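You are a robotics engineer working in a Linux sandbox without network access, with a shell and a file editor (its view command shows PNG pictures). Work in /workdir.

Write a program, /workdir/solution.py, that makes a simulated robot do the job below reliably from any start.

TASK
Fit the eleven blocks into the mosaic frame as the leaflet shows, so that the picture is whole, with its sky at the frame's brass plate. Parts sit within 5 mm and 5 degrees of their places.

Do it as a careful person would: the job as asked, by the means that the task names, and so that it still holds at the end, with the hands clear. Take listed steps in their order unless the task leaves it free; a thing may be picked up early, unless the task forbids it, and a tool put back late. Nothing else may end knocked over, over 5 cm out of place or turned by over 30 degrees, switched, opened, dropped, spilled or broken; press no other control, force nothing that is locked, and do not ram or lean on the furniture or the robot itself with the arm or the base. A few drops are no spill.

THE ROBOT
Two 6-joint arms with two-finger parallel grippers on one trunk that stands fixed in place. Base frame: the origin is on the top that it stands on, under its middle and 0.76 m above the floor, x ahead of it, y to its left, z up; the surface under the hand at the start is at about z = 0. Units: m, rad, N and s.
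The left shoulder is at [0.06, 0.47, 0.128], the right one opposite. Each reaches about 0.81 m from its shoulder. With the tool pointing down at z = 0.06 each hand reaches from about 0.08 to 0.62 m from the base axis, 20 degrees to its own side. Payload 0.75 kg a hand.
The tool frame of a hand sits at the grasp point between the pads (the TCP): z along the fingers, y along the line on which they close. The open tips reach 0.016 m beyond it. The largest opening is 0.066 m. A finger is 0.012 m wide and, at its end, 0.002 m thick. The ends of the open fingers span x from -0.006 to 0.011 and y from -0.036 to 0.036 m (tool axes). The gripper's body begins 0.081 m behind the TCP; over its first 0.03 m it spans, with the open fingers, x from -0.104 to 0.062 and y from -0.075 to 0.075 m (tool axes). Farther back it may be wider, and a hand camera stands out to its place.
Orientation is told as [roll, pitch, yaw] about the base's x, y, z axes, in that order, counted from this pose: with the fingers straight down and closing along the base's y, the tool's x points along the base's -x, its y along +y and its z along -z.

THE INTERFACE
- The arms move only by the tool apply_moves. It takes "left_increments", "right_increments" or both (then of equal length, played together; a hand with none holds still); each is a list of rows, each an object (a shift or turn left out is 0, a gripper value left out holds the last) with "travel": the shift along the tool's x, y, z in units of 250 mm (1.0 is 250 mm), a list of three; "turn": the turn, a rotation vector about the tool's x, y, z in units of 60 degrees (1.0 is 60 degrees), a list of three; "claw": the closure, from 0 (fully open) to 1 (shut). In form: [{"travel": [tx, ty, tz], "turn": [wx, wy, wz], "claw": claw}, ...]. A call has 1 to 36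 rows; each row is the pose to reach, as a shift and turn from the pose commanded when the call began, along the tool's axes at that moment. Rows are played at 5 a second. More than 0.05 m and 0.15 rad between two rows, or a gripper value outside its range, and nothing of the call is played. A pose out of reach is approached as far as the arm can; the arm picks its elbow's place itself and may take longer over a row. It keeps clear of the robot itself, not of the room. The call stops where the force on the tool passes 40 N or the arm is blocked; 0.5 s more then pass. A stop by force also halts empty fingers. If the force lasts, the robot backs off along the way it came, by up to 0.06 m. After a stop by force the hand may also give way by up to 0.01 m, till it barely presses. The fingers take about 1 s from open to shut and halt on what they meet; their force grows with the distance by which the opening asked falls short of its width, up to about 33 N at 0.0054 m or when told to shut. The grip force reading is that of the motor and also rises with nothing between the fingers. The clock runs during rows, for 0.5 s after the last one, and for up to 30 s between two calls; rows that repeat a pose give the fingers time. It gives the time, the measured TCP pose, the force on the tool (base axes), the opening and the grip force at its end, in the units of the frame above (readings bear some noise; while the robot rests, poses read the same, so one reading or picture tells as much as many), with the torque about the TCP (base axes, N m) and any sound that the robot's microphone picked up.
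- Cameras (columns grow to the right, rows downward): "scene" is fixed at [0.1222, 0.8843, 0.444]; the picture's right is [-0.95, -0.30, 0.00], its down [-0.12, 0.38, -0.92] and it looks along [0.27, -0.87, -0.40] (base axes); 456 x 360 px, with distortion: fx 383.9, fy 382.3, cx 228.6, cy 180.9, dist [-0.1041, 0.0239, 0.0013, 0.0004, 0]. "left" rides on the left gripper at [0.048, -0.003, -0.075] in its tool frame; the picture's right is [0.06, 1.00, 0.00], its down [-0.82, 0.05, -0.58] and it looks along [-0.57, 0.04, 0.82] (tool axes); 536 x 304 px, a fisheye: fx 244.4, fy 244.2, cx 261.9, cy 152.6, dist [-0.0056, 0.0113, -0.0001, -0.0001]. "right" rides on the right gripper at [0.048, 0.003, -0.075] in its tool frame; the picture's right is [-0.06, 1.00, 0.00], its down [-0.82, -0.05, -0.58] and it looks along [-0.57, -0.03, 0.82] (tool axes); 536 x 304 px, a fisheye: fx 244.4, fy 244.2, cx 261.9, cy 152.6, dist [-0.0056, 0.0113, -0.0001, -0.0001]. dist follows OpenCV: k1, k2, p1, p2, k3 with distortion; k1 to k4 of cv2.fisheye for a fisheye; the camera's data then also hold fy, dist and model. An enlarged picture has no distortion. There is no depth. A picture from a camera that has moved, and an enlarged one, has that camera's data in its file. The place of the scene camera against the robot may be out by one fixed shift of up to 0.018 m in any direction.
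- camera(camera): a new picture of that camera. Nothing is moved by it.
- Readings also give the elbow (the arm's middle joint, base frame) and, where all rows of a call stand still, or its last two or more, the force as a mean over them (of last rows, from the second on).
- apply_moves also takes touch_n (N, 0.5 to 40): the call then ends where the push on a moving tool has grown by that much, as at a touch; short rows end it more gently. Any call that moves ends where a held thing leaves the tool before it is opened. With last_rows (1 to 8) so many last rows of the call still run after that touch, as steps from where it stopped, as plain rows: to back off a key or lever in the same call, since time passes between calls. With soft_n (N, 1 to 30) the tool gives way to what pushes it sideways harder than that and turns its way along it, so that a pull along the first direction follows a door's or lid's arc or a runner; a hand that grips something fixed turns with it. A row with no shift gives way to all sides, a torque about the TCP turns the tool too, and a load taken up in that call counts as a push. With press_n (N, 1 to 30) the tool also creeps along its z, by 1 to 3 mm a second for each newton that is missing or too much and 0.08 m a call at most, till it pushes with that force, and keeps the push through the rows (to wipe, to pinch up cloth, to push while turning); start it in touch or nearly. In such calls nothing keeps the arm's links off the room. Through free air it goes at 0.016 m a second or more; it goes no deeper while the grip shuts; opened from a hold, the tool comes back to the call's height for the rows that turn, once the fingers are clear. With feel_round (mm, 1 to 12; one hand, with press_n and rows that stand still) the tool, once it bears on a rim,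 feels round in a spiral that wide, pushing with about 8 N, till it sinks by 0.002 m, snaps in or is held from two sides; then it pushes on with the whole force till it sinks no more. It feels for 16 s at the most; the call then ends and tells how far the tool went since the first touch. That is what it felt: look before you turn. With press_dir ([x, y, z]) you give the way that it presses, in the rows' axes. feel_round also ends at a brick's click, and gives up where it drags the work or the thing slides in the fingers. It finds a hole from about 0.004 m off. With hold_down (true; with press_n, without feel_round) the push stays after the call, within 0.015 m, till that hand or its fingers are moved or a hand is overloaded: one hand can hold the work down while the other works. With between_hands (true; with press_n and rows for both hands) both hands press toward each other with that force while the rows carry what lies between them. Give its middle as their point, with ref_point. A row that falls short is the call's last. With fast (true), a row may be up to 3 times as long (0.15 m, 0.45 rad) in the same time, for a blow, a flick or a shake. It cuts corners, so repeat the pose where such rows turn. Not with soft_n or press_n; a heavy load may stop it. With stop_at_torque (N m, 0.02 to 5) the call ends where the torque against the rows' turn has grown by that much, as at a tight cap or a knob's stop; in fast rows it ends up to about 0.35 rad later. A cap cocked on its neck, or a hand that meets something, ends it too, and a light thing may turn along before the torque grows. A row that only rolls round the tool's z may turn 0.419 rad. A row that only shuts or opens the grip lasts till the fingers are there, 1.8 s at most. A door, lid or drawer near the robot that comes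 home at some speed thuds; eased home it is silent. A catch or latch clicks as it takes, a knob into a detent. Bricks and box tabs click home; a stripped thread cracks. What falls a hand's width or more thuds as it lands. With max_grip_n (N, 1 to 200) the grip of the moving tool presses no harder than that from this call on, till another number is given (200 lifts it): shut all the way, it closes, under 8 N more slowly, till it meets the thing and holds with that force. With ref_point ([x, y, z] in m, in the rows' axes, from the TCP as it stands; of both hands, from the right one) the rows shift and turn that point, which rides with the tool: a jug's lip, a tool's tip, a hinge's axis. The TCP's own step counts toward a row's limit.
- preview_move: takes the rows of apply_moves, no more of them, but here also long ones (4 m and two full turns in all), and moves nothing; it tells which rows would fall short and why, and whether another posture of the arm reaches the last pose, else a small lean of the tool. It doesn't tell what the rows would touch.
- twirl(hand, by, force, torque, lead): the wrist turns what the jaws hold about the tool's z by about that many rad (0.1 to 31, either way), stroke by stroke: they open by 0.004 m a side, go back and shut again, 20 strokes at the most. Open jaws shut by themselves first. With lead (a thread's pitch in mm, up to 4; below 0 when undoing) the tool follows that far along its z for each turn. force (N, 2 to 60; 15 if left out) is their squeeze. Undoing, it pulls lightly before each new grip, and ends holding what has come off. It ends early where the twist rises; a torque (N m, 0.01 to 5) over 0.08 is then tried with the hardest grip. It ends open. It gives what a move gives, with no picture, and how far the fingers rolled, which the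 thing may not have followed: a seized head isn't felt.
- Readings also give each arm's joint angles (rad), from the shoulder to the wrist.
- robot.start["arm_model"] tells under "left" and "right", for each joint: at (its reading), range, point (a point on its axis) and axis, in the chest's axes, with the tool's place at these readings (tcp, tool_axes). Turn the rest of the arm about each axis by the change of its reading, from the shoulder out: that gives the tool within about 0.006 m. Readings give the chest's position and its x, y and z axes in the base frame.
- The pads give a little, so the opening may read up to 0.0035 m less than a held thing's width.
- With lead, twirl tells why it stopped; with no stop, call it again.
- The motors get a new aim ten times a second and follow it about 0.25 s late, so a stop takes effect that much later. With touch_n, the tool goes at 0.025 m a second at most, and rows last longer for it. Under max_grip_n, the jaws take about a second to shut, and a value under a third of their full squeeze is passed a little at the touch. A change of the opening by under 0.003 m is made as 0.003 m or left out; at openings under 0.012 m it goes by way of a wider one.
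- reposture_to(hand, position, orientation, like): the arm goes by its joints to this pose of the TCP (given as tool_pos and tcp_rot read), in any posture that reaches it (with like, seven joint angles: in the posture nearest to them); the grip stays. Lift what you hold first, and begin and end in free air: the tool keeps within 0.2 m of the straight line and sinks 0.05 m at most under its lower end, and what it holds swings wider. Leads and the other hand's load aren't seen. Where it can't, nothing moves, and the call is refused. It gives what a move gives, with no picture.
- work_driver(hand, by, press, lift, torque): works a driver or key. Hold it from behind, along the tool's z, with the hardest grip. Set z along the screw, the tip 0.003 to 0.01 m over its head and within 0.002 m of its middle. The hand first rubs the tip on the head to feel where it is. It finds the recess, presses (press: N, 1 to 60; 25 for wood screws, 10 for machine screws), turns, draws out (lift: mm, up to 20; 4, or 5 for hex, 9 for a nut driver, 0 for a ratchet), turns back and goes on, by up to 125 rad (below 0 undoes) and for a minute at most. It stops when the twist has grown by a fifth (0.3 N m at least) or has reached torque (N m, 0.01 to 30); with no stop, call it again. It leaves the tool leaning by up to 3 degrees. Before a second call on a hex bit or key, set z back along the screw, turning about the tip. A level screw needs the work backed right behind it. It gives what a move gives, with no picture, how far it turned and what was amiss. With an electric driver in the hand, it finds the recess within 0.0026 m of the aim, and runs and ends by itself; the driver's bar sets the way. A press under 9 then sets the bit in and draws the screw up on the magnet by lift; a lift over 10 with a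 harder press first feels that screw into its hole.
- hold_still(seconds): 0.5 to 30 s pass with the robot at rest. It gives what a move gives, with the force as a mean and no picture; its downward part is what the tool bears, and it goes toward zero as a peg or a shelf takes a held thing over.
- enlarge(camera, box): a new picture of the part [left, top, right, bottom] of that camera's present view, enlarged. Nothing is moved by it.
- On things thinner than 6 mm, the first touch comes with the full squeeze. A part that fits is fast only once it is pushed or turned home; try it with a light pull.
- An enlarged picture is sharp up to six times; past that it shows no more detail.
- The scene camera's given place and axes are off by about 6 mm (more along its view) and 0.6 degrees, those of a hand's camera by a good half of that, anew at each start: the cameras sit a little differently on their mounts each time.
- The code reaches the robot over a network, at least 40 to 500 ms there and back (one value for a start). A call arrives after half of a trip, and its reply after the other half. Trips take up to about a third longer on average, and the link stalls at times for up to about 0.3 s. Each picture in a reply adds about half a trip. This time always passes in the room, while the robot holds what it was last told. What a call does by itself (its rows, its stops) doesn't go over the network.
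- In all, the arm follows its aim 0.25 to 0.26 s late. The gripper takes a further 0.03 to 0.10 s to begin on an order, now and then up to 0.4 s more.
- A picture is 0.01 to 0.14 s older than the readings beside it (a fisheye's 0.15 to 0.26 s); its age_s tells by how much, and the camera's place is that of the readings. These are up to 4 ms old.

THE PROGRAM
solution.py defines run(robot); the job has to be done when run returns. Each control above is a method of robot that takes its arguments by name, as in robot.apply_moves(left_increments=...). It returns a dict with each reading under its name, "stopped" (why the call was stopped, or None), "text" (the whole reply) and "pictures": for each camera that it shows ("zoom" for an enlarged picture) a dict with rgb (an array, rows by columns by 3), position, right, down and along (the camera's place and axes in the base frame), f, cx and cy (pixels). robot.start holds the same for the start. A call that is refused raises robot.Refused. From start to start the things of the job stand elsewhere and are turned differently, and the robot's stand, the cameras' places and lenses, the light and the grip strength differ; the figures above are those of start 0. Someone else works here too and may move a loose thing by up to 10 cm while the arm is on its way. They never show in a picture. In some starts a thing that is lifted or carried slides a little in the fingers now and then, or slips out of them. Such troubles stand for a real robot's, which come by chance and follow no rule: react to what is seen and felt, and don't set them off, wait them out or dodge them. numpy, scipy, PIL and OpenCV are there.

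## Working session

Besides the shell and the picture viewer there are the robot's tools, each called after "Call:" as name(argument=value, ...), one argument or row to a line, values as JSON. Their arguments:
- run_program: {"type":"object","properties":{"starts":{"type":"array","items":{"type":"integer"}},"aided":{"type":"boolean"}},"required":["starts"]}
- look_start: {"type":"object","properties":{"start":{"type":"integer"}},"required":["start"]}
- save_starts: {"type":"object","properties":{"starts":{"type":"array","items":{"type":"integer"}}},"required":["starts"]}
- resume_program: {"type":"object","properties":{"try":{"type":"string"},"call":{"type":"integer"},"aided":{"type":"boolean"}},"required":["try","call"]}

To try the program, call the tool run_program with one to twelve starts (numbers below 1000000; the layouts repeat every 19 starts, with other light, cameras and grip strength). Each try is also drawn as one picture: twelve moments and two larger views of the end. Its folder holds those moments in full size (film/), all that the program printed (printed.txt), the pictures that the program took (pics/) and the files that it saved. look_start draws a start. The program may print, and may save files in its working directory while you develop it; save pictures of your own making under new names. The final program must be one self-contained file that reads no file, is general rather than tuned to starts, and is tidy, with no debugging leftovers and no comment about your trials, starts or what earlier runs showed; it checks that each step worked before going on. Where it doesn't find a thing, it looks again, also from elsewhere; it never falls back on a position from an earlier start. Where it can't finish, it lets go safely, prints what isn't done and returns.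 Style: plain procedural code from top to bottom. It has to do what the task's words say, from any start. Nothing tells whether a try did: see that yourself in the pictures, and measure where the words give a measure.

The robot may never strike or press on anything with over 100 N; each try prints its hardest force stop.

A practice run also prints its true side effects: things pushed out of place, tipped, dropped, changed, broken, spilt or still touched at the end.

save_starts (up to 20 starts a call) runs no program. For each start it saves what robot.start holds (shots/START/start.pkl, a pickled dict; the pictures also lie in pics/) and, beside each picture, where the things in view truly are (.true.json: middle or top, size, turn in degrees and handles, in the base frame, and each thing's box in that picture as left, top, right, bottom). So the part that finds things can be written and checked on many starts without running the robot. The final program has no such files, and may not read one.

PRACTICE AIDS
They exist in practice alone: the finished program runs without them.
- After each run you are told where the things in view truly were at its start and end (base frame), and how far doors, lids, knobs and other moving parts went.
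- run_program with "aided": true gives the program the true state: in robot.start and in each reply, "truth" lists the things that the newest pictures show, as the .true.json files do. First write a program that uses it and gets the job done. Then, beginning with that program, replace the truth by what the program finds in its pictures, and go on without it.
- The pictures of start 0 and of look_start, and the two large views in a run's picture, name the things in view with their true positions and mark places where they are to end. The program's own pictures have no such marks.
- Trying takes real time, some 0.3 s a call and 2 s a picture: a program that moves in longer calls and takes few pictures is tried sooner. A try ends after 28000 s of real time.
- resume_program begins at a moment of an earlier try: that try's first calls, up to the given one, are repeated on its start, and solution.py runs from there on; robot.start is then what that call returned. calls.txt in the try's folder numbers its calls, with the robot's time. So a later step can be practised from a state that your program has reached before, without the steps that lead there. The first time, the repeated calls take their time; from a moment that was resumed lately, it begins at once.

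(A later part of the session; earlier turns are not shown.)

```bash
cd /workdir; cat src/g_task.py
```

```text
# ---------------------------------------------------------------- handling the blocks

# Where each block is pushed once it is in, east and north of its place in millimetres. That lies
# beyond what it then touches, so the blocks close up and those to come have all the room there is.
SNUG = {"S": (-4, 4), "h": (-5, 4), "m": (-6, 4), "c": (-7, -2), "T": (-4, -2), "k": (4, 4),
        "P": (5, 5), "N": (-5, 5), "Z": (0, 5), "L": (2, 5), "B": (-4, 4)}
# The blocks that go in between two others, with the one to their west and the one to their east.
BETWEEN = {"P": "mk", "N": "Tm", "Z": "NP"}


def pick(job, arm, key, grip):
    """Close in on the block, looking twice on the way, take it and lift it."""
    make_way(job, arm)
    go(job, arm, job.blocks[key] @ grip.tool @ pose([0, 0, -0.05]), grip.opening)
    for back, reach in ((DEPTH + 0.007, 0.012), (0, 0.003)):
        moved = sight_block(job, arm, key, reach)
        scene, tool = scenery(job, job.blocks), job.blocks[key] @ grip.tool
        if moved > reach + 0.002 or pick_cost(job, arm, scene, tool, grip, 0.0012) == np.inf:
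            raise Setback("the %s block lies differently than was thought" % NAMES[key])
        if back:
            straight(job, arm, tool @ pose([0, 0, -back]))
    job.tried.append((key, grip.tool))
    leeway = np.clip(distance(carry(tool, finger_points(grip.opening)), scene.low) / 3, 0.0008, 0.0015)
    settle(job, arm, tool @ pose([0, 0, -DEPTH - 0.004]), TIP, leeway, 3)
    inch(job, arm, tool @ pose([0, 0, -0.004]), TIP, leeway)
    settle(job, arm, tool, TIP, leeway)
    say(job, "  at grip", mm(gap(tool @ pose(TIP), tool_of(job, arm) @ pose(TIP))))  #D
    if miss(job, arm, tool, TIP)[1] > 0.0047 - grip.least:
        raise Setback("the fingers did not get down beside the %s block" % NAMES[key])
    set_fingers(job, arm, 0)
    if abs(arm.width - grip.width + 0.0015) > 0.004:
        set_fingers(job, arm, grip.opening)
        raise Setback("the fingers missed the %s block" % NAMES[key])
    arm.held, arm.hold = key, inv(squared(inv(job.blocks.pop(key)) @ tool_of(job, arm)))
    arm.hold[1, 3] -= carry(arm.hold @ grip.tool, TIP)[1]
    straight(job, arm, shifted(tool, [0, 0, 0.025]))
    sight_load(job, arm)
    job.tried.pop()


def withdraw(job, arm, key, reach):
    """Lift the hand off the block and see where the block has come to lie."""
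    above = shifted(tool_of(job, arm), [0, 0, 0.025])
    inch(job, arm, shifted(above, [0, 0, -0.013]), TIP, 0.001)
    straight(job, arm, above, rest=0)
    back = above @ pose([0, 0, -0.02])
    clear = strain(job, arm, scenery(job, job.blocks), [back], finger_points(WIDEST), 0.002) < np.inf
    straight(job, arm, back if clear else above, opening=WIDEST, rest=5 if arm.width < EMPTY else 3)
    sight_block(job, arm, key, reach)


def let_go(job, arm):
    """Stop pushing, open the fingers a little and withdraw."""
    key = arm.held
    job.blocks[key], arm.held = resting(job, key, tool_of(job, arm) @ arm.hold), None
    arm.way = np.zeros(6)
    play(job, arm, [arm.joints - lag(arm, arm.joints, arm.way)] * 3, min(arm.width + PLAY + 0.002, WIDEST))
    withdraw(job, arm, key, 0.006)


def drag(job, key, move):
    """Press the closed fingertips lightly on the block's top and draw it along."""
    arm, before = move.arm, carry(job.blocks[key], move.spot)
    make_way(job, arm)
    go(job, arm, move.tool @ pose([0, 0, -0.05]), WIDEST)
    moved = sight_block(job, arm, key, 0.012)
    tool = move.tool = shifted(move.tool, carry(job.blocks[key], move.spot) - before)
    postures, made = trace(job, key, move)
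    if moved > 0.014 or not postures:
        raise Setback("the %s block lies differently than was thought" % NAMES[key])
    set_fingers(job, arm, 0)
    straight(job, arm, shifted(tool, [0, 0, 0.008]))
    settle(job, arm, shifted(tool, [0, 0, 0.005]), TIP, 0.0015, 2)
    follow(job, arm, np.linspace(arm.joints, postures[0], 4)[1:])
    say(job, "  pressed", mm(gap(tool @ pose(TIP), tool_of(job, arm) @ pose(TIP))), job.reply[arm.name + "_wrist_force"])  #D
    follow(job, arm, postures[1:])
    say(job, "  dragged", mm(made), mm(gap(tool @ pose(TIP), tool_of(job, arm) @ pose(TIP))), job.reply[arm.name + "_wrist_force"])  #D
    if np.linalg.norm(made) > 0.02:
        job.blocks[key] = shifted(job.blocks[key], made)
    withdraw(job, arm, key, 0.012)


def foot_of(arm):
    return carry(arm.hold, [0, 0, -THICK])


def let_fall(job, arm):
    """Open the fingers and draw them away behind the block, which is then to be looked for."""
    key, tool = arm.held, tool_of(job, arm)
    place = tool @ arm.hold
    take_view(job, arm); say(job, "  before", mm(carry(place, block_points(key))[:, 2].min()), job.off(key, place))  #D
    job.lost[key], arm.held = place[:3, 3], None
    set_fingers(job, arm, min(arm.width + 0.012, WIDEST))
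    take_view(job, arm); say(job, "  opened", job.off(key, place))  #D
    straight(job, arm, shifted(tool, [*-0.03 * place[:2, 2], 0.008]))
    take_view(job, arm); say(job, "  drawn", job.off(key, place))  #D
    straight(job, arm, shifted(tool_of(job, arm), [0, 0, 0.025]))


def set_down(job, arm, tool):
    """Put the held block down where it is when the tool has this pose."""
    place = tool @ arm.hold
    go(job, arm, shifted(tool, [0, 0, HOVER]))
    sight_load(job, arm)
    straight(job, arm, shifted(place, [0, 0, 0.007]) @ inv(arm.hold))
    sink(job, arm, place @ inv(arm.hold), foot_of(arm), 0.004, 0)
    if is_upright(inv(arm.hold)):
        let_go(job, arm)
    else:
        let_fall(job, arm)


def put_aside(job, arm):
    """Set the held block down on the nearest free place, else where it is."""
    key, tool, scene = arm.held, tool_of(job, arm), scenery(job, job.blocks)
    grip, load = new_grip(TIP, np.eye(3), arm.width, 0), load_of(key, arm.hold, arm.width)
    for stage in stages(job, key, scene, [tool @ arm.hold]):
        goal = release(key, stage, inv(arm.hold))
        if pick_cost(job, arm, scene, goal, grip) < 0.5 and route(job, arm, scene, tool, shifted(goal, [0, 0, HOVER]), load):
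            break
    else:
        goal = resting(job, key, tool @ arm.hold) @ inv(arm.hold)
    set_down(job, arm, goal)


# ---------------------------------------------------------------- fitting a block

def near_home(job, key, east, north, up, yaw=0):
    """The block's pose in the room when it is this far from its place."""
    return job.mosaic @ home(key) @ pose([east, north, up], [0, 0, yaw])


def offset(job, key):
    """How far the block lies from its place: east, north, up and turns about these."""
    return gap(home(key), inv(job.mosaic) @ job.blocks[key])


def inward_of(key):
    """The way, east and north, that leads the block away from the rims that it lies against."""
    rows, columns = np.nonzero(TILING == key)
    return np.array([int(0 in columns) - int(6 in columns), int(5 in rows) - int(0 in rows)])


def entry(job, key):
    """East, north and yaw at which the block best passes between its neighbours, its room there and the tightest way."""
    solids = np.vstack([boxes(GROUND)] + [block_boxes(other, job.blocks[other]) for other in job.seated])
    points = at_height(np.vstack([outline(key), walk(outline(key), 0.003)[0]]), -THICK / 2)
    liked = np.r_[3.5 * inward_of(key), 0]

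    def room(shift):
        return distances(carry(near_home(job, key, *shift[:2] * MM, 0, shift[2] / 50), points), solids) / MM

    best = minimize(lambda shift: np.exp(-room(shift) / 0.7).sum() + 0.03 * ((shift - liked) ** 2 * [1, 1, 4]).sum(),
                    np.zeros(3), method="Powell").x
    tightest = min(np.eye(3)[:2], key=lambda way: max(room(best + 1.5 * way).min(), room(best - 1.5 * way).min()))
    return best * [MM, MM, 1 / 50], room(best).min() * MM, tightest


def sight_both(job, arm):
    """Look at the held block and the frame; gives the height of the block's highest corner over the floor."""
    view = sight_load(job, arm)
    if view is None:
        raise Setback("the %s block is not seen in the hand" % NAMES[arm.held])
    job.frame_seen = sight_frame(job, arm, view)
    if not job.frame_seen: say(job, "SETBACK", "(frame not seen)")  #D
    say(job, "   NOW", mm(gap(home(arm.held) @ pose([0, 0, -THICK]), inv(job.mosaic) @ tool_of(job, arm) @ arm.hold @ pose([0, 0, -THICK]))), "off", job.off(arm.held, tool_of(job, arm) @ arm.hold))  #D
    return carry(tool_of(job, arm) @ arm.hold, at_height(outline(arm.held), -THICK))[:, 2].max() - FLOOR_Z


def pass_neighbours(job, arm, attempt):
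    """Lower the held block's foot between the blocks that lie in the frame; gives east, north and yaw."""
    key = arm.held
    for height in (0.005, None):
        sight_both(job, arm)
        if height and not job.frame_seen and attempt == 0:
            trace_frame(job)
            raise Setback("the frame is not where it was")
        shift, room, tightest = entry(job, key)
        leeway = np.clip(room / 2, 0.0007, 0.002)
        say(job, "  entry", mm(shift), "room", mm(room), tightest)  #D
        shift[:2] += 0.0007 * (attempt > 1) * np.array([np.cos(2.4 * attempt), np.sin(2.4 * attempt)])
        tool = near_home(job, key, *shift[:2], THICK, shift[2]) @ inv(arm.hold)
        if height:
            settle(job, arm, raised(arm, tool, height), foot_of(arm), max(leeway, 0.001))
    if not sink(job, arm, tool, foot_of(arm), leeway, 0.005):
        say(job, "  rub")  #D
        rub = [near_home(job, key, *(shift + tightest * size * MM)[:2], THICK - 0.005, shift[2]) @ inv(arm.hold)
               for size in (0, 2.5, -2.5, 3.5, -3.5, 0)]
        follow(job, arm, line(job, arm, rub, 0.002) or [arm.joints])
    if sight_both(job, arm) > THICK - 0.0015 and room < 0.01:
        raise Setback("the %s block caught on a neighbour" % NAMES[key])
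    return shift


def pass_rim(job, arm, attempt, east, north, yaw):
    """Push the held block clear of the rim, which is lower, and take it down as far as the fingers can go."""
    key, inward = arm.held, inward_of(arm.held)
    east, north = np.where(inward, np.maximum((2.5 + min(attempt, 3) / 2) * MM, inward * [east, north]) * inward, [east, north])
    tool = near_home(job, key, east, north, RIM_Z - FLOOR_Z, 0 if inward.any() else yaw) @ inv(arm.hold)
    fingers, scene = carry(inv(arm.hold), finger_points(arm.width + PLAY + 0.003)), scenery(job, job.blocks)
    rise = next((z for z in np.arange(0.002, 0.012, 0.0005)
                 if distance(carry(near_home(job, key, 0, 0, z), fingers), scene.low) > 0), 0.012)
    say(job, "  rise", mm(rise))  #D
    sink(job, arm, tool, foot_of(arm), 0.0015, RIM_Z - FLOOR_Z - rise)
    if sight_both(job, arm) > max(rise + 0.004, 0.008):
        raise Setback("the %s block caught on the rim" % NAMES[key])
    return rise


def insert(job, arm):
    key = arm.held
    attempt, job.attempts[key] = job.attempts[key], job.attempts[key] + 1
    go(job, arm, near_home(job, key, 0, 0, HOVER) @ inv(arm.hold))
    rise = pass_rim(job, arm, attempt, *pass_neighbours(job, arm, attempt))
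    settle(job, arm, near_home(job, key, *np.array(SNUG[key]) * MM, rise) @ inv(arm.hold), foot_of(arm), 0.0015, 3)
    let_go(job, arm)


def make_room(job, key):
    """If the two blocks that this one goes between lie close, draw one of them aside; tells whether it did."""
    if key not in BETWEEN or job.shoves[key] > job.attempts[key] // 2 + 1:
        return False
    cells = [CELLS[other][np.argmin(np.linalg.norm(CELLS[other] + gap(home(key), home(other))[:2], axis=1))]
             for other in BETWEEN[key]]
    west, east = (offset(job, other)[0] - offset(job, other)[5] * cell[1] for other, cell in zip(BETWEEN[key], cells))
    say(job, "  between", mm(west), mm(east))  #D
    if east - west > 0.0015:
        return False
    job.shoves[key] += 1
    which = int(east + west < 0)
    shift = job.mosaic[:3, 0] * ((0.008 - east) if which else (-0.008 - west))
    move = stroke(job, BETWEEN[key][which], [cells[which]], [shift])
    if move:
        drag(job, BETWEEN[key][which], move)
    return bool(move)


def is_seated(job, key):
    off, top = offset(job, key), carry(job.blocks[key], at_height(outline(key), 0))[:, 2].max()
    if np.hypot(*off[:2]) < 0.05 and key not in job.seated: say(job, "SEAT", key, mm(off), mm(top - SEAT_Z))  #D
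    return is_nearly_seated(job, key) and np.hypot(*off[:2]) < 0.007 and abs(off[5]) < 0.08 and top < SEAT_Z + 0.0035


def is_nearly_seated(job, key):
    off = offset(job, key)
    return np.hypot(*off[:2]) < 0.014 and abs(off[5]) < 0.2 and off[2] < 0.013 and tilt_of(job.blocks[key]) < ASKEW


def press_home(job, key):
    """A stroke that presses on the block where it stands highest and draws it to its place, or None."""
    spots = sorted(SPOTS[key], key=lambda spot: -round(carry(job.blocks[key], [*spot, 0])[2] / 0.004))
    shift = np.r_[0.004 * inward_of(key) - offset(job, key)[:2], -max(offset(job, key)[2], 0) / 2]
    return stroke(job, key, spots[:3], [job.mosaic[:3, :3] @ shift])


# ---------------------------------------------------------------- the job

def take_on(job, key, arm, grip, stage):
    """Carry out a plan: take the block and put it down on its way, or fit it."""
    pick(job, arm, key, grip)
    if stage is not None:
        set_down(job, arm, release(key, stage, inv(arm.hold)))
    elif can_seat(job, arm):
        insert(job, arm)


def draw_out(job, key):
    """If the furniture keeps the fingers from the block, get it into the open; tells whether no more is to be done."""
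    for arm in job.arms:
        if arm.held:
            put_aside(job, arm)
    if not search(job, [key], job.lost.get(key)) or can_grip(job, key, job.blocks[key], {}, np.inf):
        return True
    steps = plan(job, key) if tilt_of(job.blocks[key]) > TILTED else None
    move = None if steps else way_out(job, key)
    if steps:
        take_on(job, key, *steps)
    elif move:
        drag(job, key, move)
    return not steps and not move


def carry_on(job, arm, key):
    """Go on with the block that a hand still holds: try again to fit it, or put it down to take it anew."""
    if sight_load(job, arm) and arm.held == key and job.attempts[key] % 4 < 3 and can_seat(job, arm):
        insert(job, arm)
    else:
        job.attempts[arm.held] += 1
        put_aside(job, arm)


def move_on(job, key):
    """Fit a loose block, or do what has to come first: make room for it, draw it along or put it somewhere handier."""
    nearly = is_nearly_seated(job, key)
    if not nearly and make_room(job, key):
        return
    job.presses[key] += nearly
    steps = None if nearly and job.presses[key] % 3 else plan(job, key)
    if steps:
        take_on(job, key, *steps)
        return
    move = press_home(job, key) if nearly else way_out(job, key)
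    if move is None:
        forget(job, key)
        raise Setback("the %s block can be neither gripped nor drawn" % NAMES[key])
    drag(job, key, move)


def waiting(job):
    return [key for key in NAMES if key not in job.seated]


def advance(job, key):
    """Take the block that is due one step on; tells whether it is due no longer."""
    for arm in job.arms:
        if arm.held:
            carry_on(job, arm, key)
            return False
    if not search(job, [key], job.lost.get(key)):
        raise Setback("the %s block was not found" % NAMES[key])
    if is_nearly_seated(job, key) and not is_seated(job, key):
        inspect(job, [key])
    if key in job.blocks and is_seated(job, key):
        job.seated.append(key)
    elif key in job.blocks and waiting(job)[0] == key:
        move_on(job, key)
    return waiting(job)[:1] != [key]


def check_whole(job):
    """Look over the finished picture, one half with each hand; only blocks that lie flat in place stay seated."""
    keys = sorted(job.seated, key=lambda key: job.blocks[key][1, 3])
    for half in (keys[:6], keys[6:]):
        half = [key for key in half if key in job.blocks]
        inspect(job, half)
        job.seated += [key for key in half if key in job.blocks and is_seated(job, key)]
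    return not waiting(job)


def stand_by(job):
    """Bring both hands to their own sides, where their moves begin."""
    for arm in job.arms:
        reposture(job, arm, parked(arm))
    return True


def clear_hand(job, arm):
    if arm.held:
        put_aside(job, arm)
    park(job, arm)
    return True


def recover(job):
    """After a setback, get the hands clear and note a block that has left them."""
    for arm in job.arms:
        tool = tool_of(job, arm)
        back_off(job, arm)
        if arm.held and arm.width < EMPTY:
            job.lost[arm.held], arm.held = (tool @ arm.hold)[:3, 3], None


def persist(job, tries, step, *subject):
    """Repeat a step till it tells that it is done, recovering from whatever goes wrong; tells whether it got done."""
    for _ in range(tries):
        try:
            if job.shaken:
                recover(job)
            job.shaken = False
            if step(job, *subject):
                return True
        except Exception as trouble:
            say(job, "SETBACK", trouble if isinstance(trouble, Setback) else __import__("traceback").format_exc())  #D
            job.shaken, job.trouble = True, str(trouble)
    return False


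def assemble(job):
    """Do the job; tells whether the picture was seen to be whole."""
    if not persist(job, 2, stand_by):
        return False
    for arm in job.arms:
        if not persist(job, 3, calibrate, arm):
            return False
    persist(job, 2, search, list(NAMES))
    for key in NAMES:
        persist(job, 6, draw_out, key)
    for _ in range(4 * len(NAMES)):
        if not waiting(job):
            if persist(job, 1, check_whole):
                return True
        elif not persist(job, 16, advance, waiting(job)[0]):
            return False
    return False


def run(robot):
    job = SimpleNamespace(
        robot=robot, arms=[new_arm(robot.start, "left", 1), new_arm(robot.start, "right", -1)],
        room=pose([0.33, -0.04, 0]), mosaic=np.eye(4), frame_seen=False,
        doubt=np.diag([0.1, 0.1, 0.001, 0.001, 0.001, 0.02] + ([0.04] * 5 + [0.06]) * 2) ** 2,
        blocks={}, seated=[], lost={}, tried=[], attempts=Counter(), shoves=Counter(), presses=Counter(),
        shaken=False, trouble="none")
    debug(job)  #D
    whole = assemble(job)
    for arm in job.arms:
        if not persist(job, 3, clear_hand, arm):
            print("Not done: the %s hand is not clear." % arm.name)
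    if whole:
        print("The picture is whole.")
    else:
        print("Not done: the picture was not seen whole. Blocks not in place: %s. Last trouble: %s."
              % (", ".join(NAMES[key] for key in waiting(job)) or "none", job.trouble))
    say(job, "END", "".join(job.seated), worst(job)); pickle.dump(job.log, open("log.pkl", "wb"))  #D
```

```bash
cd /workdir; cat src/e_look.py
```

```text
# ---------------------------------------------------------------- looking

SURE, LIKELY, POSSIBLE = 0.7, 0.6, 0.5
SEATED_SLACK = np.array([0.001, 0.001, 0.0002, 0.003, 0.003, 0.02])
LEVEL_SLACK = np.array([0.005, 0.005, 0.005, 0.004, 0.004, 0.1])
TILTED_SLACK = np.array([0.005, 0.005, 0.0002, 0.004, 0.004, 0.02])
HELD_SLACK = np.array([0.003, 0.003, 0.003, 0.02, 0.02, 0.03])


def take_view(job, arm):
    """An enlarged picture from the hand, without the fingers and what lies outside the camera's own picture."""
    lens = job.robot.start["pictures"][arm.name]
    rows = len(lens["rgb"])
    box = [int(lens["cx"] - 165), 0, int(lens["cx"] + 165), rows]
    picture = job.robot.enlarge(camera=arm.name, box=box)["pictures"]["zoom"]
    arm.joints = inverse(arm, read_camera(picture) @ inv(arm.told_mount))
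    view = new_view(picture, tool_of(job, arm) @ arm.mount)
    hide_fingers(view, arm.mount, arm.width)
    v, u = (np.indices(view.hidden.shape) - view.centre[::-1, None, None]) / view.f
    slant = np.hypot(u, v) + 1e-9
    view.hidden[np.abs(lens["cy"] + lens["f"] * np.arctan(slant) * v / slant - rows / 2) > rows / 2] = 1
    job.calls += 1; view.entry = dict(tag="view", call=job.calls, hand=arm.name, picture=picture, camera=view.camera, mount=arm.mount, width=arm.width, joints=arm.joints, offsets=arm.offsets, room=job.room, held=arm.held, hold=arm.hold, blocks=dict(job.blocks), seated=list(job.seated), truth=job.truth(), found={}); job.log.append(view.entry)  #D
    return view


def viewpoint(target, angles, back):
    return pose(target, Rotation.from_euler("xyz", angles).as_matrix() @ DOWN) @ pose([0, 0, -back])


def covers_of(job, key):
    return {other: job.blocks[other] for other in job.blocks if other != key}


def sight_frame(job, arm, view, reaches=(0.004, 0.012)):
    """Find the camera's place from the frame and the blocks in it, and theirs in turn; tells whether it could."""
    covers = {key: job.blocks[key] for key in job.blocks if key not in job.seated}
    if arm.held:
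        covers[arm.held] = tool_of(job, arm) @ arm.hold
    places = dict({key: levelled(job.blocks[key], SEAT_Z) for key in job.seated}, frame=job.mosaic)
    slacks = dict({key: SEATED_SLACK for key in job.seated}, frame=FIXED)
    results = []
    for reach in reaches:
        pixels = reach * view.f / (1.2 * (view.camera[2, 3] - SEAT_Z))
        results.append(fit(view, places, slacks, np.r_[np.geomspace(max(pixels, 6), 3, 6), 2.5],
                           reach * np.array([0.7, 0.7, 0.7, 3, 3, 3]), covers=covers))
        if results[-1].agreement > SURE:
            break
    result = max(results, key=lambda each: each.agreement)
    say(job, "   frame", *["%.2f" % r.agreement for r in results], round(result.support["frame"][BORDER], 2), round(result.share["frame"], 2), mm(np.diag(result.doubt) ** 0.5), "moved", mm(gap(tool_of(job, arm), result.camera @ inv(arm.mount)))); view.entry["frame_fit"] = result  #D
    if result.agreement < POSSIBLE:
        return False
    view.camera = result.camera
    learn(job, arm, result.camera @ inv(arm.mount), result.doubt)
    for key in list(job.seated):
        if result.share[key] > 0.25 and result.support[key][PRINT] > POSSIBLE:
            job.blocks[key] = result.places[key]
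        elif result.share[key] > 0.6 and max(result.support[key]) < 0.2:
            say(job, "SETBACK", "(%s is gone)" % key)  #D
            forget(job, key)
    return True


def park(job, arm):
    if np.abs(arm.joints - parked(arm)).max() > 0.1:
        go(job, arm, tool_of(job, arm, parked(arm)), None if arm.held else WIDEST)


def make_way(job, arm):
    park(job, job.arms[1 - job.arms.index(arm)])


def look_at(job, arm, target, back):
    """A view of a spot from as nearly above as the arm can get, or None."""
    make_way(job, arm)
    scene, load = scenery(job, job.blocks), finger_points(WIDEST)
    leans = sorted(np.mgrid[-2:3, -2:3].reshape(2, -1).T * 0.22, key=np.linalg.norm)
    for roll, pitch in leans:
        goal = viewpoint(target, [roll, pitch, 0], back)
        joints = posture(job, arm, goal)
        if (joints is not None and (margins(joints) > [0.015, 0.1, 0.18, 0.3, 0.1, 0.1]).all()
                and min(room_for(job, arm, scene, joints, load)) > 0.015):
            go(job, arm, goal, WIDEST)
            return take_view(job, arm)
    return None


def seek_frame(job, arm):
    """Look for the frame from one spot after another, and the first time for the camera's place on the hand."""
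    for x, y in ((-0.07, 0), (-0.12, 0), (-0.07, 0.12), (-0.07, -0.12), (0, 0), (-0.17, 0.1 * arm.side), (-0.05, 0)):
        view = look_at(job, arm, [x, y, FLOOR_Z], 0.2)
        if view is None:
            continue
        mount = find_mount(view, arm.mount, arm.width) if arm.mount is arm.told_mount else None
        if mount is not None:
            say(job, "mount", arm.name, mm(gap(arm.mount, mount)))  #D
            view.camera, arm.mount = tool_of(job, arm) @ mount, mount
            hide_fingers(view, mount, arm.width)
        frame = find_frame(view, np.array([x + 0.07, y, RIM_Z]), 0.25)
        if frame is not None and arm.mount is not arm.told_mount:
            return frame
    raise Setback("the %s camera did not find the frame and its own fingers" % arm.name)


def calibrate(job, arm):
    """Find the frame, and from views of it the errors of the arm's joints."""
    frame = seek_frame(job, arm)
    job.mosaic = pose(turn=[0, 0, np.round(yaw_of(frame) / (np.pi / 2)) * np.pi / 2])
    learn(job, arm, job.mosaic @ inv(frame) @ tool_of(job, arm), np.diag([0.002] * 3 + [0.007] * 3) ** 2)
    seen = 0
    for x, y, roll, yaw in ((-0.06, 0.05, 0, -1.5), (-0.05, 0, -0.45, 0.9), (0.02, 0.17, 0.2, -1.7)):
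        goal = viewpoint([x, y * arm.side, FLOOR_Z], [roll * arm.side, 0, yaw * arm.side], 0.11)
        if route(job, arm, scenery(job, job.blocks), tool_of(job, arm), goal, finger_points(WIDEST)):
            go(job, arm, goal)
            seen += sight_frame(job, arm, take_view(job, arm), (0.012, 0.025))
    say(job, "calibrated", arm.name, seen, mm(arm.offsets), mm(gap(np.eye(4), job.room)))  #D
    return seen > 0


def trace_frame(job):
    """Look for the frame anew and, if it has been moved, note its new place and that of the blocks in it."""
    frame = levelled(seek_frame(job, next(arm for arm in job.arms if not arm.held)), 0)
    if np.linalg.norm(gap(job.mosaic, frame) * [1, 1, 0, 0, 0, 0.1]) > 0.008:
        say(job, "SETBACK", "(frame moved)", mm(gap(job.mosaic, frame)))  #D
        for key in job.seated:
            job.blocks[key] = frame @ inv(job.mosaic) @ job.blocks[key]
        job.mosaic = frame


def prefer_level(view, key, found, starts, covers):
    """Glare can feign a tilt: gives a level place and its score instead of those found, if it is nearly as good."""
    level = max((track_block(view, key, levelled(start), LEVEL_SLACK, 0.003, covers) for start in starts),
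                key=score_of)
    return level if level[1] > found[1] - 0.035 else found


def is_free(job, key, place):
    """Whether nothing else is known to be at this place of the block."""
    scene = scenery(job, covers_of(job, key))
    return distance(carry(place, at_height(CELLS[key], -0.003)), np.vstack([scene.low, scene.tall])) > 0


def look_round(job, arm, key, hints, fallen):
    """Look from all sides at a block that is not level; gives the likeliest place that the hints lead to, and its score."""
    spot, covers = np.r_[carry(hints[0], [0, 0, -THICK / 2])[:2], 0.03], covers_of(job, key)
    views = [look_at(job, arm, spot + [x, y, 0], 0.15) for x, y in ((-0.01, 0), (-0.04, 0.12), (-0.14, 0), (-0.04, -0.12))]
    views = [view for view in views if view]
    if fallen and views:
        hints = hints[:4] + [place for place, _ in find_tumbled(views[0], key, spot, covers)[:8]]
    found = [triangulate(views, key, place, covers) for place in hints]
    say(job, "round", key, len(views), *["%.2f %s;" % (s, job.off(key, p)) for p, s in sorted(found, key=score_of, reverse=True)[:3]])  #D
    return max(found, key=score_of)


def spot_block(job, arm, view, key, middle, fallen):
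    """The block's likeliest place round middle, and its score; one that has fallen may lie high or any way up."""
    place, score = find_block(view, key, middle, 0.22)
    if fallen and score < SURE:
        place, score = max((place, score), find_block(view, key, middle + [0, 0, 0.027], 0.22), key=score_of)
    place = prefer_level(view, key, (place, score), [place], {})[0]
    hints = [place] if score > POSSIBLE and tilt_of(place) > TILTED else []
    if fallen and score < SURE:
        hints += [hint for hint, mark in find_tumbled(view, key, middle - [0.02, 0, 0], covers_of(job, key)) if mark > LIKELY]
    hints = [hint for hint in hints if is_free(job, key, hint)]
    closer = look_round(job, arm, key, hints, fallen) if hints else (place, 0)
    return closer if closer[1] > (POSSIBLE if tilt_of(place) > TILTED else score) else (place, score)


def search(job, keys, near=None):
    """Look over the table, from the given place outward, till these blocks are found; tells whether they are.

    A doubtful find gets a closer look, and stands only if no view gives a better one and no other block lies there.
    """
    spots = [(x, y, 0.21) for y in (-0.3, 0.3) for x in (-0.07, 0.05)] + [(-0.19, -0.3, 0.21), (0.14, -0.27, 0.28)]
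    spots += [(x, y, 0.21) for y in (0.3, -0.1, 0.1, -0.42, 0.42) for x in (-0.2, -0.11, -0.01, 0.08)]
    if near is not None:
        spots = [(near[0] + x, near[1], 0.2) for x in (-0.02, -0.11, 0.06)] + sorted(
            spots, key=lambda spot: np.hypot(spot[0] - near[0], spot[1] - near[1]))
    finds = {key: [] for key in keys}

    def best_find(key):
        return max([find for find in finds[key] if is_free(job, key, find[0])] + [(None, POSSIBLE)], key=score_of)

    for count, (x, y, back) in enumerate(spots):
        wanted = [key for key in keys if key not in job.blocks
                  and best_find(key)[1] < (SURE if count < 5 and near is None else LIKELY)]
        if not wanted:
            break
        arm = job.arms[int(carry(job.room, [x, y, 0])[1] < 0)]
        view = look_at(job, arm, [x, y, 0.03], back)
        for key in wanted if view else ():
            place, score = spot_block(job, arm, view, key, np.array([x + 0.04, y, 0.028]), near is not None)
            if score > POSSIBLE: say(job, "found" if score > SURE else "doubtful", key, round(score, 2), "off", job.off(key, place)); view.entry["found"][key] = place  #D
            if score > SURE:
                job.blocks[key] = place
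            elif score > best_find(key)[1] and is_free(job, key, place):
                finds[key].append((place, score))
                if score < LIKELY:
                    spots.insert(max(count + 1, 4), (place[0, 3] - 0.02, place[1, 3], 0.15))
    for key in sorted(keys, key=lambda key: -best_find(key)[1]):
        if key not in job.blocks and best_find(key)[0] is not None:
            job.blocks[key] = best_find(key)[0]
    return all(key in job.blocks for key in keys)


def locate(job, view, key, reach):
    """A block's place near the one noted, and its score; without its print, one view tells little of height and tilt."""
    before, covers = job.blocks[key], covers_of(job, key)
    found = track_block(view, key, before, reach=reach, covers=covers)
    if tilt_of(before) > TILTED and not shows_print(view, before):
        kept = track_block(view, key, before, TILTED_SLACK, reach, covers)
        if kept[1] > max(found[1] - 0.15, POSSIBLE) or tilt_of(before) > ASKEW:
            return kept
    if found[1] < SURE:
        found = max(found, find_block(view, key, before[:3, 3], 0.12), key=score_of)
    return prefer_level(view, key, found, [found[0], before], covers)


def sight_block(job, arm, key, reach):
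    """Look at a block near the hand and note where it and those beside it are now; tells how far it seems moved."""
    view, before = take_view(job, arm), job.blocks[key]
    if np.abs(carry(inv(job.mosaic), before[:3, 3])[:2]).max() < 0.11:
        sight_frame(job, arm, view)
    place, score = locate(job, view, key, reach)
    say(job, "  sight", key, round(score, 2), "moved", mm(gap(before, place)), "off", job.off(key, place)); view.entry["found"][key] = place  #D
    if score < POSSIBLE:
        forget(job, key)
        raise Setback("the %s block is not where it was" % NAMES[key])
    job.blocks[key] = place
    for other, was in covers_of(job, key).items():
        if other not in job.seated and np.linalg.norm(gap(was, place)[:3]) < 0.13:
            now, score = track_block(view, other, was, reach=max(reach, 0.006), covers=covers_of(job, other))
            if score > SURE:
                job.blocks[other] = now
                view.entry["found"][other] = now  #D
    return np.abs(gap(before, place)[:3]).max()


def forget(job, key):
    job.lost[key] = job.blocks.pop(key)[:3, 3]
    job.seated = [other for other in job.seated if other != key]


def inspect(job, keys):
    """Look at these blocks in the frame from above, with the hand that is nearer."""
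    x, y, _ = np.mean([job.blocks[key][:3, 3] for key in keys], 0)
    arm = job.arms[int(carry(job.room, [x, y, 0])[1] < 0)]
    view = look_at(job, arm, [x / 2 - 0.05, y / 2, SEAT_Z], 0.11)
    job.seated = [key for key in job.seated if key not in keys]
    if view is None or not sight_frame(job, arm, view, (0.004, 0.012, 0.025)):
        trace_frame(job)
        raise Setback("the frame is not where it was")
    for key in keys:
        job.blocks[key], score = locate(job, view, key, 0.005)
        say(job, "  inspect", key, round(score, 2), "off", job.off(key, job.blocks[key])); view.entry["found"][key] = job.blocks[key]  #D
        if score < POSSIBLE:
            forget(job, key)


def sight_load(job, arm):
    """Check that the block is still held and note how it sits between the fingers; gives the view if that shows it."""
    key = arm.held
    if arm.width < EMPTY:
        raise Setback("the %s block has left the hand" % NAMES[key])
    if not is_upright(inv(arm.hold)):
        return None
    view, tool = take_view(job, arm), tool_of(job, arm)
    place, score = track_block(view, key, tool @ arm.hold, HELD_SLACK, 0.003)
    if score < SURE:
        place, score = max([(place, score)] + [
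            track_block(view, key, tool @ pose(TIP, [0, pitch, 0]) @ pose([0, 0, 0.003] - TIP) @ arm.hold, reach=0.008)
            for pitch in (0, -0.2, 0.2, -0.45, 0.45)], key=score_of)
    say(job, "   load", key, round(score, 2), "width", arm.width, "slid", mm(gap(arm.hold, inv(tool) @ place)), "off", job.off(key, place)); view.entry["found"][key] = place  #D
    if score < POSSIBLE:
        return None
    arm.hold = inv(tool) @ place
    return view
```

```bash
cd /workdir; cat src/c_vision.py
```

```text
# ---------------------------------------------------------------- finding things in a picture

FREE = np.array([0.02, 0.02, 0.02, 0.3, 0.3, 0.3])
FIXED = np.full(6, 1e-6)
TILTED, ASKEW = 0.25, 0.9  # a block that is tilted by more than these leans on something, or has tumbled


def score_of(found):
    return found[1]


def new_view(picture, camera):
    image = picture["rgb"].astype(np.float32)
    return SimpleNamespace(image=image, blurred={0: image}, f=picture["f"], camera=camera,
                           centre=np.array([picture["cx"], picture["cy"]]),
                           hidden=np.zeros(image.shape[:2], np.uint8))


def project(view, seen):
    """Pixels of points given in the camera's axes."""
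    return seen[..., :2] / np.maximum(seen[..., 2:], 0.005) * view.f + view.centre


def colours_at(view, points):
    pixels = project(view, carry(inv(view.camera), points))
    return cv2.remap(view.image, np.float32(pixels[None]), None, cv2.INTER_LINEAR, borderMode=cv2.BORDER_REPLICATE)[0]


def hide_fingers(view, mount, width):
    for hull in finger_hulls(width):
        cv2.fillPoly(view.hidden, [cv2.convexHull(np.int32(project(view, carry(inv(mount), hull))))], 1)
    view.hidden = cv2.dilate(view.hidden, np.ones((7, 7), np.uint8))


def in_sight(view, pixels):
    height, width = view.hidden.shape
    u, v = np.clip(pixels[..., 0], 0, width - 1).astype(int), np.clip(pixels[..., 1], 0, height - 1).astype(int)
    return (u > 3) & (v > 3) & (u < width - 4) & (v < height - 4) & (view.hidden[v, u] == 0)


def behind(eye, points, key, place):
    """Which of the points the block hides from the eye."""
    return cast(key, carry(inv(place), eye), carry(inv(place), points))[0] < 0.97


def visible(view, points, covers):
    """Which of the points are in the picture and behind none of these blocks."""
    use = in_sight(view, project(view, carry(inv(view.camera), points)))
    for key in covers:
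        use &= ~behind(view.camera[:3, 3], points, key, covers[key])
    return use


def match_edges(view, camera, place, model, reach, others):
    """Look across each visible edge of the model, up to reach pixels, for its step of colour."""
    relative = inv(camera) @ place
    span = max(2.0, reach / 3)
    model = model[::int(np.clip(reach / 3, 1, 3))]
    points, ways = model[:, :3], model[:, 3:6]
    seen, sight = carry(relative, points), inv(relative)[:3, 3] - points
    facing = (sight[:, 0] * ways[:, 1] - sight[:, 1] * ways[:, 0]) / (sight[:, 2] + 1e-9)
    pixels = project(view, seen)
    along = project(view, carry(relative, points + 1e-4 * ways)) - pixels
    along /= np.linalg.norm(along, axis=1, keepdims=True) + 1e-12
    grain = np.maximum(span * seen[:, 2] / view.f, 1e-5)
    due = (facing > model[:, 10]) & (facing <= model[:, 11]) & (grain > model[:, 12]) & (grain <= model[:, 13])
    use = np.nonzero(due & (seen[:, 2] > 0.02) & in_sight(view, pixels))[0]
    for key, other in others.items():
        use = use[~behind(camera[:3, 3], carry(place, points[use]), key, other)]
    found = SimpleNamespace(points=points[use], group=model[use, 9], share=len(use) / max(due.sum(), 1),
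                            across=along[use, ::-1] * [-1, 1], target=pixels[use], good=np.zeros(len(use), bool))
    if len(use):
        blur = int(reach / 7)
        if blur not in view.blurred:
            view.blurred[blur] = cv2.GaussianBlur(view.image, (0, 0), blur)
        count = int(np.ceil(4 * reach / span))
        offsets = np.arange(-count - 3, count + 4) * span / 4
        line = found.target[:, None] + found.across[:, None] * offsets[:, None]
        profile = sum(cv2.remap(view.blurred[blur], np.float32(line + k * along[use, None]), None, cv2.INTER_LINEAR,
                                borderMode=cv2.BORDER_REPLICATE) for k in (-0.8, 0.8)) / 2
        change = (profile[:, 4:] - profile[:, :-4]) / ((profile[:, 4:] + profile[:, :-4]) / 2 + 40)
        wanted = (change * model[use, None, 6:9]).sum(2)
        merit = (wanted - 0.5 * np.sqrt(np.maximum((change ** 2).sum(2) - wanted ** 2, 0)))[:, 1:-1]
        merit[(wanted[:, 1:-1] < wanted[:, 2:]) | (wanted[:, 1:-1] < wanted[:, :-2])] = 0
        offsets, rows = offsets[3:-3], np.arange(len(use))
        best = np.argmax(merit * (1 - 0.5 * (offsets / reach) ** 2), 1)
        before, peak, after = (wanted[rows, best + k] for k in range(3))
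        between = np.clip((after - before) / np.maximum(2 * peak - before - after, 1e-6), -1, 1)
        found.target = found.target + found.across * (offsets[best] + between * span / 8)[:, None]
        found.good = merit[rows, best] > 0.04
    return found


def misfit(view, camera, place, found):
    """Each edge point's distance from its match in pixels, and its gradient by the point's place."""
    seen = carry(inv(camera) @ place, found.points)
    error = ((found.target - project(view, seen)) * found.across).sum(1)
    slope = np.c_[found.across, -(found.across * seen[:, :2]).sum(1) / seen[:, 2]] * view.f / seen[:, 2:]
    return error, slope @ camera[:3, :3].T


def fit(view, places, slacks, reaches, camera_slack=FIXED, models=EDGES, covers={}):
    """Move the things and the camera, each within its slack, till the edges lie on the picture's.

    Gives the camera with its doubt, the places, for each thing its support (the part of
    its visible edges that was found) and share (the part that is visible), and the agreement of all.
    """
    keys, camera, places, start = list(places), view.camera, dict(places), dict(places)
    stiffness = np.concatenate([camera_slack] + [slacks[key] for key in keys]) ** -2.0
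    for reach in reaches:
        blocks = dict(covers, **{key: places[key] for key in keys if key in NAMES})
        matches = {key: match_edges(view, camera, places[key], models[key], reach,
                                    {k: blocks[k] for k in blocks if k != key}) for key in keys}
        for scale in (reach / 2, reach / 3, reach / 4):
            normal = np.diag(stiffness)
            pull = stiffness * np.concatenate([gap(camera, view.camera)] + [gap(places[k], start[k]) for k in keys])
            for i, key in enumerate(keys):
                found = matches[key]
                error, slope = misfit(view, camera, places[key], found)
                points = carry(places[key], found.points)
                jacobian = np.c_[-slope, -np.cross(points - camera[:3, 3], slope),
                                 slope, np.cross(points - places[key][:3, 3], slope)]
                weight = found.good * np.array([1, 0.6, 0.3, 0.6])[found.group.astype(int)]
                weight = weight / (1 + (error / scale) ** 2) ** 2 / (reach / 2) ** 2
                index = np.r_[0:6, 6 * i + 6:6 * i + 12]
                normal[np.ix_(index, index)] += jacobian.T @ (jacobian * weight[:, None])
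                pull[index] += jacobian.T @ (error * weight)
            steps = np.linalg.solve(normal, pull).reshape(-1, 6)
            camera = nudged(camera, steps[0])
            places = {key: nudged(places[key], step) for key, step in zip(keys, steps[1:])}
    result = SimpleNamespace(camera=camera, places=places, support={}, share={}, doubt=np.linalg.inv(normal)[:6, :6])
    hits = []
    for key, found in matches.items():
        hit = found.good & (np.abs(misfit(view, camera, places[key], found)[0]) < max(0.8, reaches[-1] / 4))
        result.support[key] = [hit[found.group == g].sum() / (np.sum(found.group == g) + 4) for g in range(4)]
        result.share[key] = found.share
        hits += list(hit[found.group <= BORDER])
    result.agreement = sum(hits) / (len(hits) + 20)
    return result


def colour_features(image):
    """Logarithms of colour ratios and, counting less, of brightness."""
    mix = np.float32([[1, -1, 0], [0.5, 0.5, -1], [0.2, 0.2, 0.2]])
    return np.log(np.float32(image) + 30) @ mix.T


def edge_features(features):
    """The direction of the edges, without regard to which side is the brighter."""
    gx, gy = cv2.Sobel(features, -1, 1, 0) / 8, cv2.Sobel(features, -1, 0, 1) / 8
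    xx, yy, xy = (gx * gx).sum(2), (gy * gy).sum(2), (gx * gy).sum(2)
    return np.dstack([xx - yy, 2 * xy]) / (xx + yy + 0.03 ** 2)[..., None]


def top_view(view, middle, size, grain):
    """The picture as seen from straight above on the level of middle, and where it is known."""
    axis = np.arange(-size, size, grain / 2) + grain / 4
    grid = np.dstack([*np.meshgrid(axis + middle[0], axis + middle[1]), np.full((len(axis),) * 2, middle[2])])
    pixels = project(view, carry(inv(view.camera), grid))
    image = cv2.remap(cv2.GaussianBlur(view.image, (0, 0), 0.8), np.float32(pixels), None, cv2.INTER_LINEAR,
                      borderMode=cv2.BORDER_REPLICATE)
    known = in_sight(view, pixels)
    if known.any():
        image[~known] = np.median(image[known], 0)
    image = cv2.resize(image, (len(axis) // 2,) * 2, interpolation=cv2.INTER_AREA)
    return colour_features(cv2.GaussianBlur(image, (0, 0), 0.7)), known[::2, ::2][:len(image), :len(image)]


def template(key, yaw, grain):
    """A turned thing from above: its colours, its mask and its outline."""
    half = np.linalg.norm(EDGES[key][:, :2], axis=1).max() // grain + 2
    axis = (np.arange(3 * (2 * half + 1)) - 3 * half - 1) * grain / 3
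    points = np.dstack(np.meshgrid(axis, axis)) @ rot([0, 0, yaw])[:2, :2]
    if key == "frame":
        beyond = (np.abs(points) - [98.5 * MM, 84.5 * MM]).max(2)
        inside, image = beyond < 14 * MM, np.float32(np.where(beyond[..., None] < 0, FLOOR, RIM))
    else:
        inside = (np.abs(points[:, :, None] - CELLS[key]).max(3) <= CELL / 2).any(2)
        image = printed(PICTURE, points + home(key)[:2, 3])
    image, inside = (cv2.GaussianBlur(np.float32(a), (0, 0), 2.2)[1::3, 1::3] for a in (image, inside))
    return colour_features(image), np.float32(inside > 0.8), edge_features(np.dstack([inside, inside]) * 0.25)


def guesses(view, key, middle, size, count):
    """The likeliest level places of a thing within a square round middle."""
    grain = (5 if key == "frame" else 2.5) * MM
    features, known = top_view(view, middle, size, grain)
    lines = edge_features(features)
    yaws = np.arange(36) * np.pi / 18
    scores = []
    for yaw in yaws:
        colours, mask, rim = template(key, yaw, grain)
        def spread(image, kernel):
            return cv2.filter2D(image, -1, kernel, borderType=cv2.BORDER_REPLICATE)
        mask /= mask.sum()
        mean = (colours * mask[..., None]).sum((0, 1))
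        colours = colours - mean
        means = spread(features, mask)
        variance = np.maximum(spread((features ** 2).sum(2), mask) - (means ** 2).sum(2), 0)
        own = ((colours ** 2).sum(2) * mask).sum()
        shared = sum(spread(features[..., c], colours[..., c] * mask) for c in range(3))
        outlined = sum(spread(lines[..., c], rim[..., c]) for c in range(2)) / np.linalg.norm(rim, axis=2).sum()
        scores.append(shared / np.sqrt(own * (variance + 0.15 * own)) + 0.7 * outlined
                      - 0.6 * np.linalg.norm(means - mean, axis=2))
    scores = np.where(known, scores, -9)
    places = []
    for _ in range(count):
        turn, row, column = np.unravel_index(np.argmax(scores), scores.shape)
        places.append(pose(middle + np.r_[(np.array([column, row]) + 0.5) * grain - size, 0], [0, 0, yaws[turn]]))
        scores[np.arange(turn - 2, turn + 3) % 36, max(row - 3, 0):row + 4, max(column - 3, 0):column + 4] = -9
    return places


def likeness(view, key, place, covers):
    """How well the colours on the block's top agree with its part of the picture, up to 1."""
    spots = (CELLS[key][:, None] + np.mgrid[-12:13:2, -12:13:2].reshape(2, -1).T * MM).reshape(-1, 2)
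    points = carry(place, at_height(spots, 0))
    use = visible(view, points, covers)
    if use.sum() < 50:
        return 0
    seen = colour_features(colours_at(view, points[use]))
    known = colour_features(printed(PICTURE, spots[use] + home(key)[:2, 3]))
    cast = np.linalg.norm(seen.mean(0) - known.mean(0))
    seen, known = seen - seen.mean(0), known - known.mean(0)
    return (seen * known).sum() / np.sqrt((seen ** 2).sum() * (known ** 2).sum() + 1e-6) - max(cast - 0.3, 0)


def block_score(view, result, key, covers):
    """How sure a fitted block is, up to 1; other things reach about 0.55."""
    support = result.support[key]
    alike = likeness(view, key, result.places[key], covers)
    return (0.45 * support[PRINT] + 0.25 * support[BORDER] + 0.3 * alike) * min(1, 0.5 + result.share[key])


def body_edges(view, key, place, reach):
    """The edges that the view has of a block in any attitude, against the colours that it shows reach beyond them."""
    (points, ways), eye = wires(key), carry(inv(place), view.camera[:3, 3])
    aside = np.cross(eye - points, ways)
    aside /= np.linalg.norm(aside, axis=1, keepdims=True)
    left, right = (looks(key, place, view.camera[:3, 3], carry(place, points + 0.8 * MM * way),
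                         colours_at(view, carry(place, points + reach * way)))[0] for way in (aside, -aside))
    seen = (cast(key, eye, points)[0] > 0.99) & (np.abs(left - right).sum(1) > 40)
    shown = (EDGES[key][:, 9] == PRINT) & (eye[2] > 0.3 * np.linalg.norm(eye))
    return np.vstack([edges(points, ways, left, right, BORDER)[seen], EDGES[key][shown]])


def glimpse(view, place, covers):
    """Points on a grid across the line of sight at a place, as far as they are in view."""
    middle = carry(inv(view.camera) @ place, [0, 0, -THICK / 2])
    points = carry(view.camera, middle + at_height(np.mgrid[-30:31, -30:31].reshape(2, -1).T * 2 * MM, 0))
    return points[visible(view, points, covers)]


def track_body(view, key, place, slack, reaches, covers):
    """Fit a block by the edges of its whole body; gives its place, and a score for its edges and colours."""
    if len(glimpse(view, place, covers)) < 500:
        return place, 0
    for part, beyond in zip(np.array_split(reaches, 2), (0.009, 0.0018)):
        result = fit(view, {key: place}, {key: slack}, part, models={key: body_edges(view, key, place, beyond)},
                     covers=covers)
        place = result.places[key]
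    points = glimpse(view, place, covers)
    colours, met = looks(key, place, view.camera[:3, 3], points)
    if met.sum() < 40:
        return place, 0
    misses = colour_features(colours_at(view, points[met])) - colour_features(colours[met])
    misses -= np.clip(np.median(misses, 0), [-0.08, -0.12, -0.25], [0.08, 0.12, 0.25])
    alike = np.exp(-(misses ** 2).sum(1) / 0.2 ** 2).mean()
    score = 0.6 * result.agreement + 0.4 * alike + 0.2 * result.support[key][PRINT] ** 2
    return place, score * min(1, 0.5 + result.share[key])


def shows_print(view, place):
    """Whether the view shows enough of the block's print to fit it by that."""
    eye = carry(inv(place), view.camera[:3, 3])
    return tilt_of(place) < ASKEW and eye[2] > (0.3 if tilt_of(place) < TILTED else 0.6) * np.linalg.norm(eye)


def track_block(view, key, place, slack=FREE, reach=0.007, covers={}):
    """Fit a block from a place that may be off by about reach; gives its place and a score up to 1."""
    pixels = reach * view.f / max(carry(inv(view.camera), place[:3, 3])[2], 0.05)
    reaches = np.r_[np.geomspace(max(pixels, 4), 3, 5), 2.5]
    if not shows_print(view, place):
        return track_body(view, key, place, slack, reaches, covers)
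    result = fit(view, {key: place}, {key: slack}, reaches, covers=covers)
    return result.places[key], block_score(view, result, key, covers)


def find_block(view, key, middle, size, count=6):
    """The block's best place round middle, with its support."""
    best = (pose(middle), 0)
    starts = guesses(view, key, middle, size, count)
    leans = [(0, 0, 0)] + [(0.35 * np.cos(a), 0.35 * np.sin(a), 0) for a in np.arange(4) * np.pi / 2]
    for lean in leans:
        for start in starts:
            place, support = track_block(view, key, start @ pose(turn=lean))
            if support > best[1] and 0.005 < place[2, 3] < 0.08 and tilt_of(place) < ASKEW:
                best = (place, support)
            if best[1] > 0.75:
                return best
    return best


def tumbled_guesses(view, key, middle, size):
    """For each way that the block can have tumbled, its likeliest place within a square round middle, with a score."""
    grain, guessed = 2.5 * MM, []
    features = top_view(view, middle, size + 24.5 * grain, grain)[0]
    lines, points = edge_features(features), middle + at_height(np.mgrid[-24:25, -24:25].reshape(2, -1).T[:, ::-1] * grain, 0)
    for attitude in attitudes(key):
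        for yaw in np.arange(24) * np.pi / 12:
            place = pose(middle, rot([0, 0, yaw]) @ attitude)
            body = carry(place, wires(key)[0])
            place = shifted(place, [*middle[:2] - body.mean(0)[:2], BOARD_Z - body[:, 2].min()])
            colours, met = looks(key, place, view.camera[:3, 3], points)
            colours = colour_features(cv2.GaussianBlur(colours.reshape(49, 49, 3), (0, 0), 0.7))
            rim, mask = edge_features(colours), np.float32(np.dstack([met.reshape(49, 49)] * 3))
            scores = (cv2.matchTemplate(lines, rim, cv2.TM_CCORR) / (np.linalg.norm(rim, axis=2).sum() + 30)
                      - 1.5 * cv2.matchTemplate(features, colours, cv2.TM_SQDIFF, mask=mask) / met.sum())
            _, score, _, spot = cv2.minMaxLoc(scores)
            guessed.append((score, shifted(place, [*np.array(spot) * grain - size, 0])))
    return guessed


def find_tumbled(view, key, middle, covers):
    """The places round middle at which the block may have tumbled, with their scores, the best first."""
    guessed = [guess for x in (-0.035, 0.035) for y in (-0.07, 0, 0.07)
               for guess in tumbled_guesses(view, key, middle + [x, y, 0], 0.04)]
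    found = [track_block(view, key, place, covers=covers) for _, place in sorted(guessed, key=lambda each: -each[0])[:24]]
    return sorted((each for each in found if tilt_of(each[0]) > ASKEW), key=score_of, reverse=True)


def triangulate(views, key, place, covers):
    """Fit a block to views from several sides; gives its place and its mean score in those that show it."""
    for slack in (FREE, FREE / 10):
        normal, pull, scores = 0.001 * np.eye(6), np.zeros(6), []
        for view in views:
            found, score = track_block(view, key, place, slack, covers=covers)
            sight = np.r_[gap(view.camera, found)[:3], 0, 0, 0]
            weight = score ** 4 * (np.eye(6) - 0.99 * np.outer(sight, sight) / (sight @ sight))
            normal, pull, scores = normal + weight, pull + weight @ gap(place, found), scores + [score] * int(score > 0)
        place = nudged(place, np.linalg.solve(normal, pull))
    return place, sum(scores) / max(len(scores), 2)


def find_frame(view, middle, size):
    """The frame's place with its brass plate to the north, or None."""
    results = [fit(view, {"frame": shifted(start, [0, 0, lift - middle[2]])}, {"frame": FREE * [1, 1, 1, 0.3, 0.3, 1]},
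                   [24, 16, 12, 8, 6, 4, 3, 2.5])
               for start in guesses(view, "frame", middle, size, 4) for lift in (0, -0.015, 0.015)]
    place = max(results, key=lambda r: r.support["frame"][BORDER] * r.share["frame"]).places["frame"]
    either = [fit(view, {"frame": place @ pose(turn=[0, 0, yaw])}, {"frame": FREE}, [3, 2.5]) for yaw in (0, np.pi)]
    wrong, right = sorted(either, key=lambda r: r.support["frame"][PLATE])
    support = right.support["frame"]
    if support[BORDER] > 0.6 and right.share["frame"] > 0.5 and support[PLATE] > wrong.support["frame"][PLATE] + 0.1:
        return right.places["frame"]
    return None


def find_mount(view, mount, width):
    """The camera's true place on the hand, from where it sees the fingers, or None."""
    for shift in sorted(np.mgrid[-1:2, -1:2, -1:2].reshape(3, -1).T * 0.006, key=np.linalg.norm):
        bare = SimpleNamespace(**dict(vars(view), camera=mount @ pose(shift), hidden=0 * view.hidden))
        result = fit(bare, {"fingers": np.eye(4)}, {"fingers": FIXED}, [24, 16, 10, 6, 4, 3, 3],
                     np.array([0.005] * 3 + [0.004] * 3), {"fingers": finger_edges(width)})
        if result.support["fingers"][BORDER] > 0.85:
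            return result.camera
    return None
```

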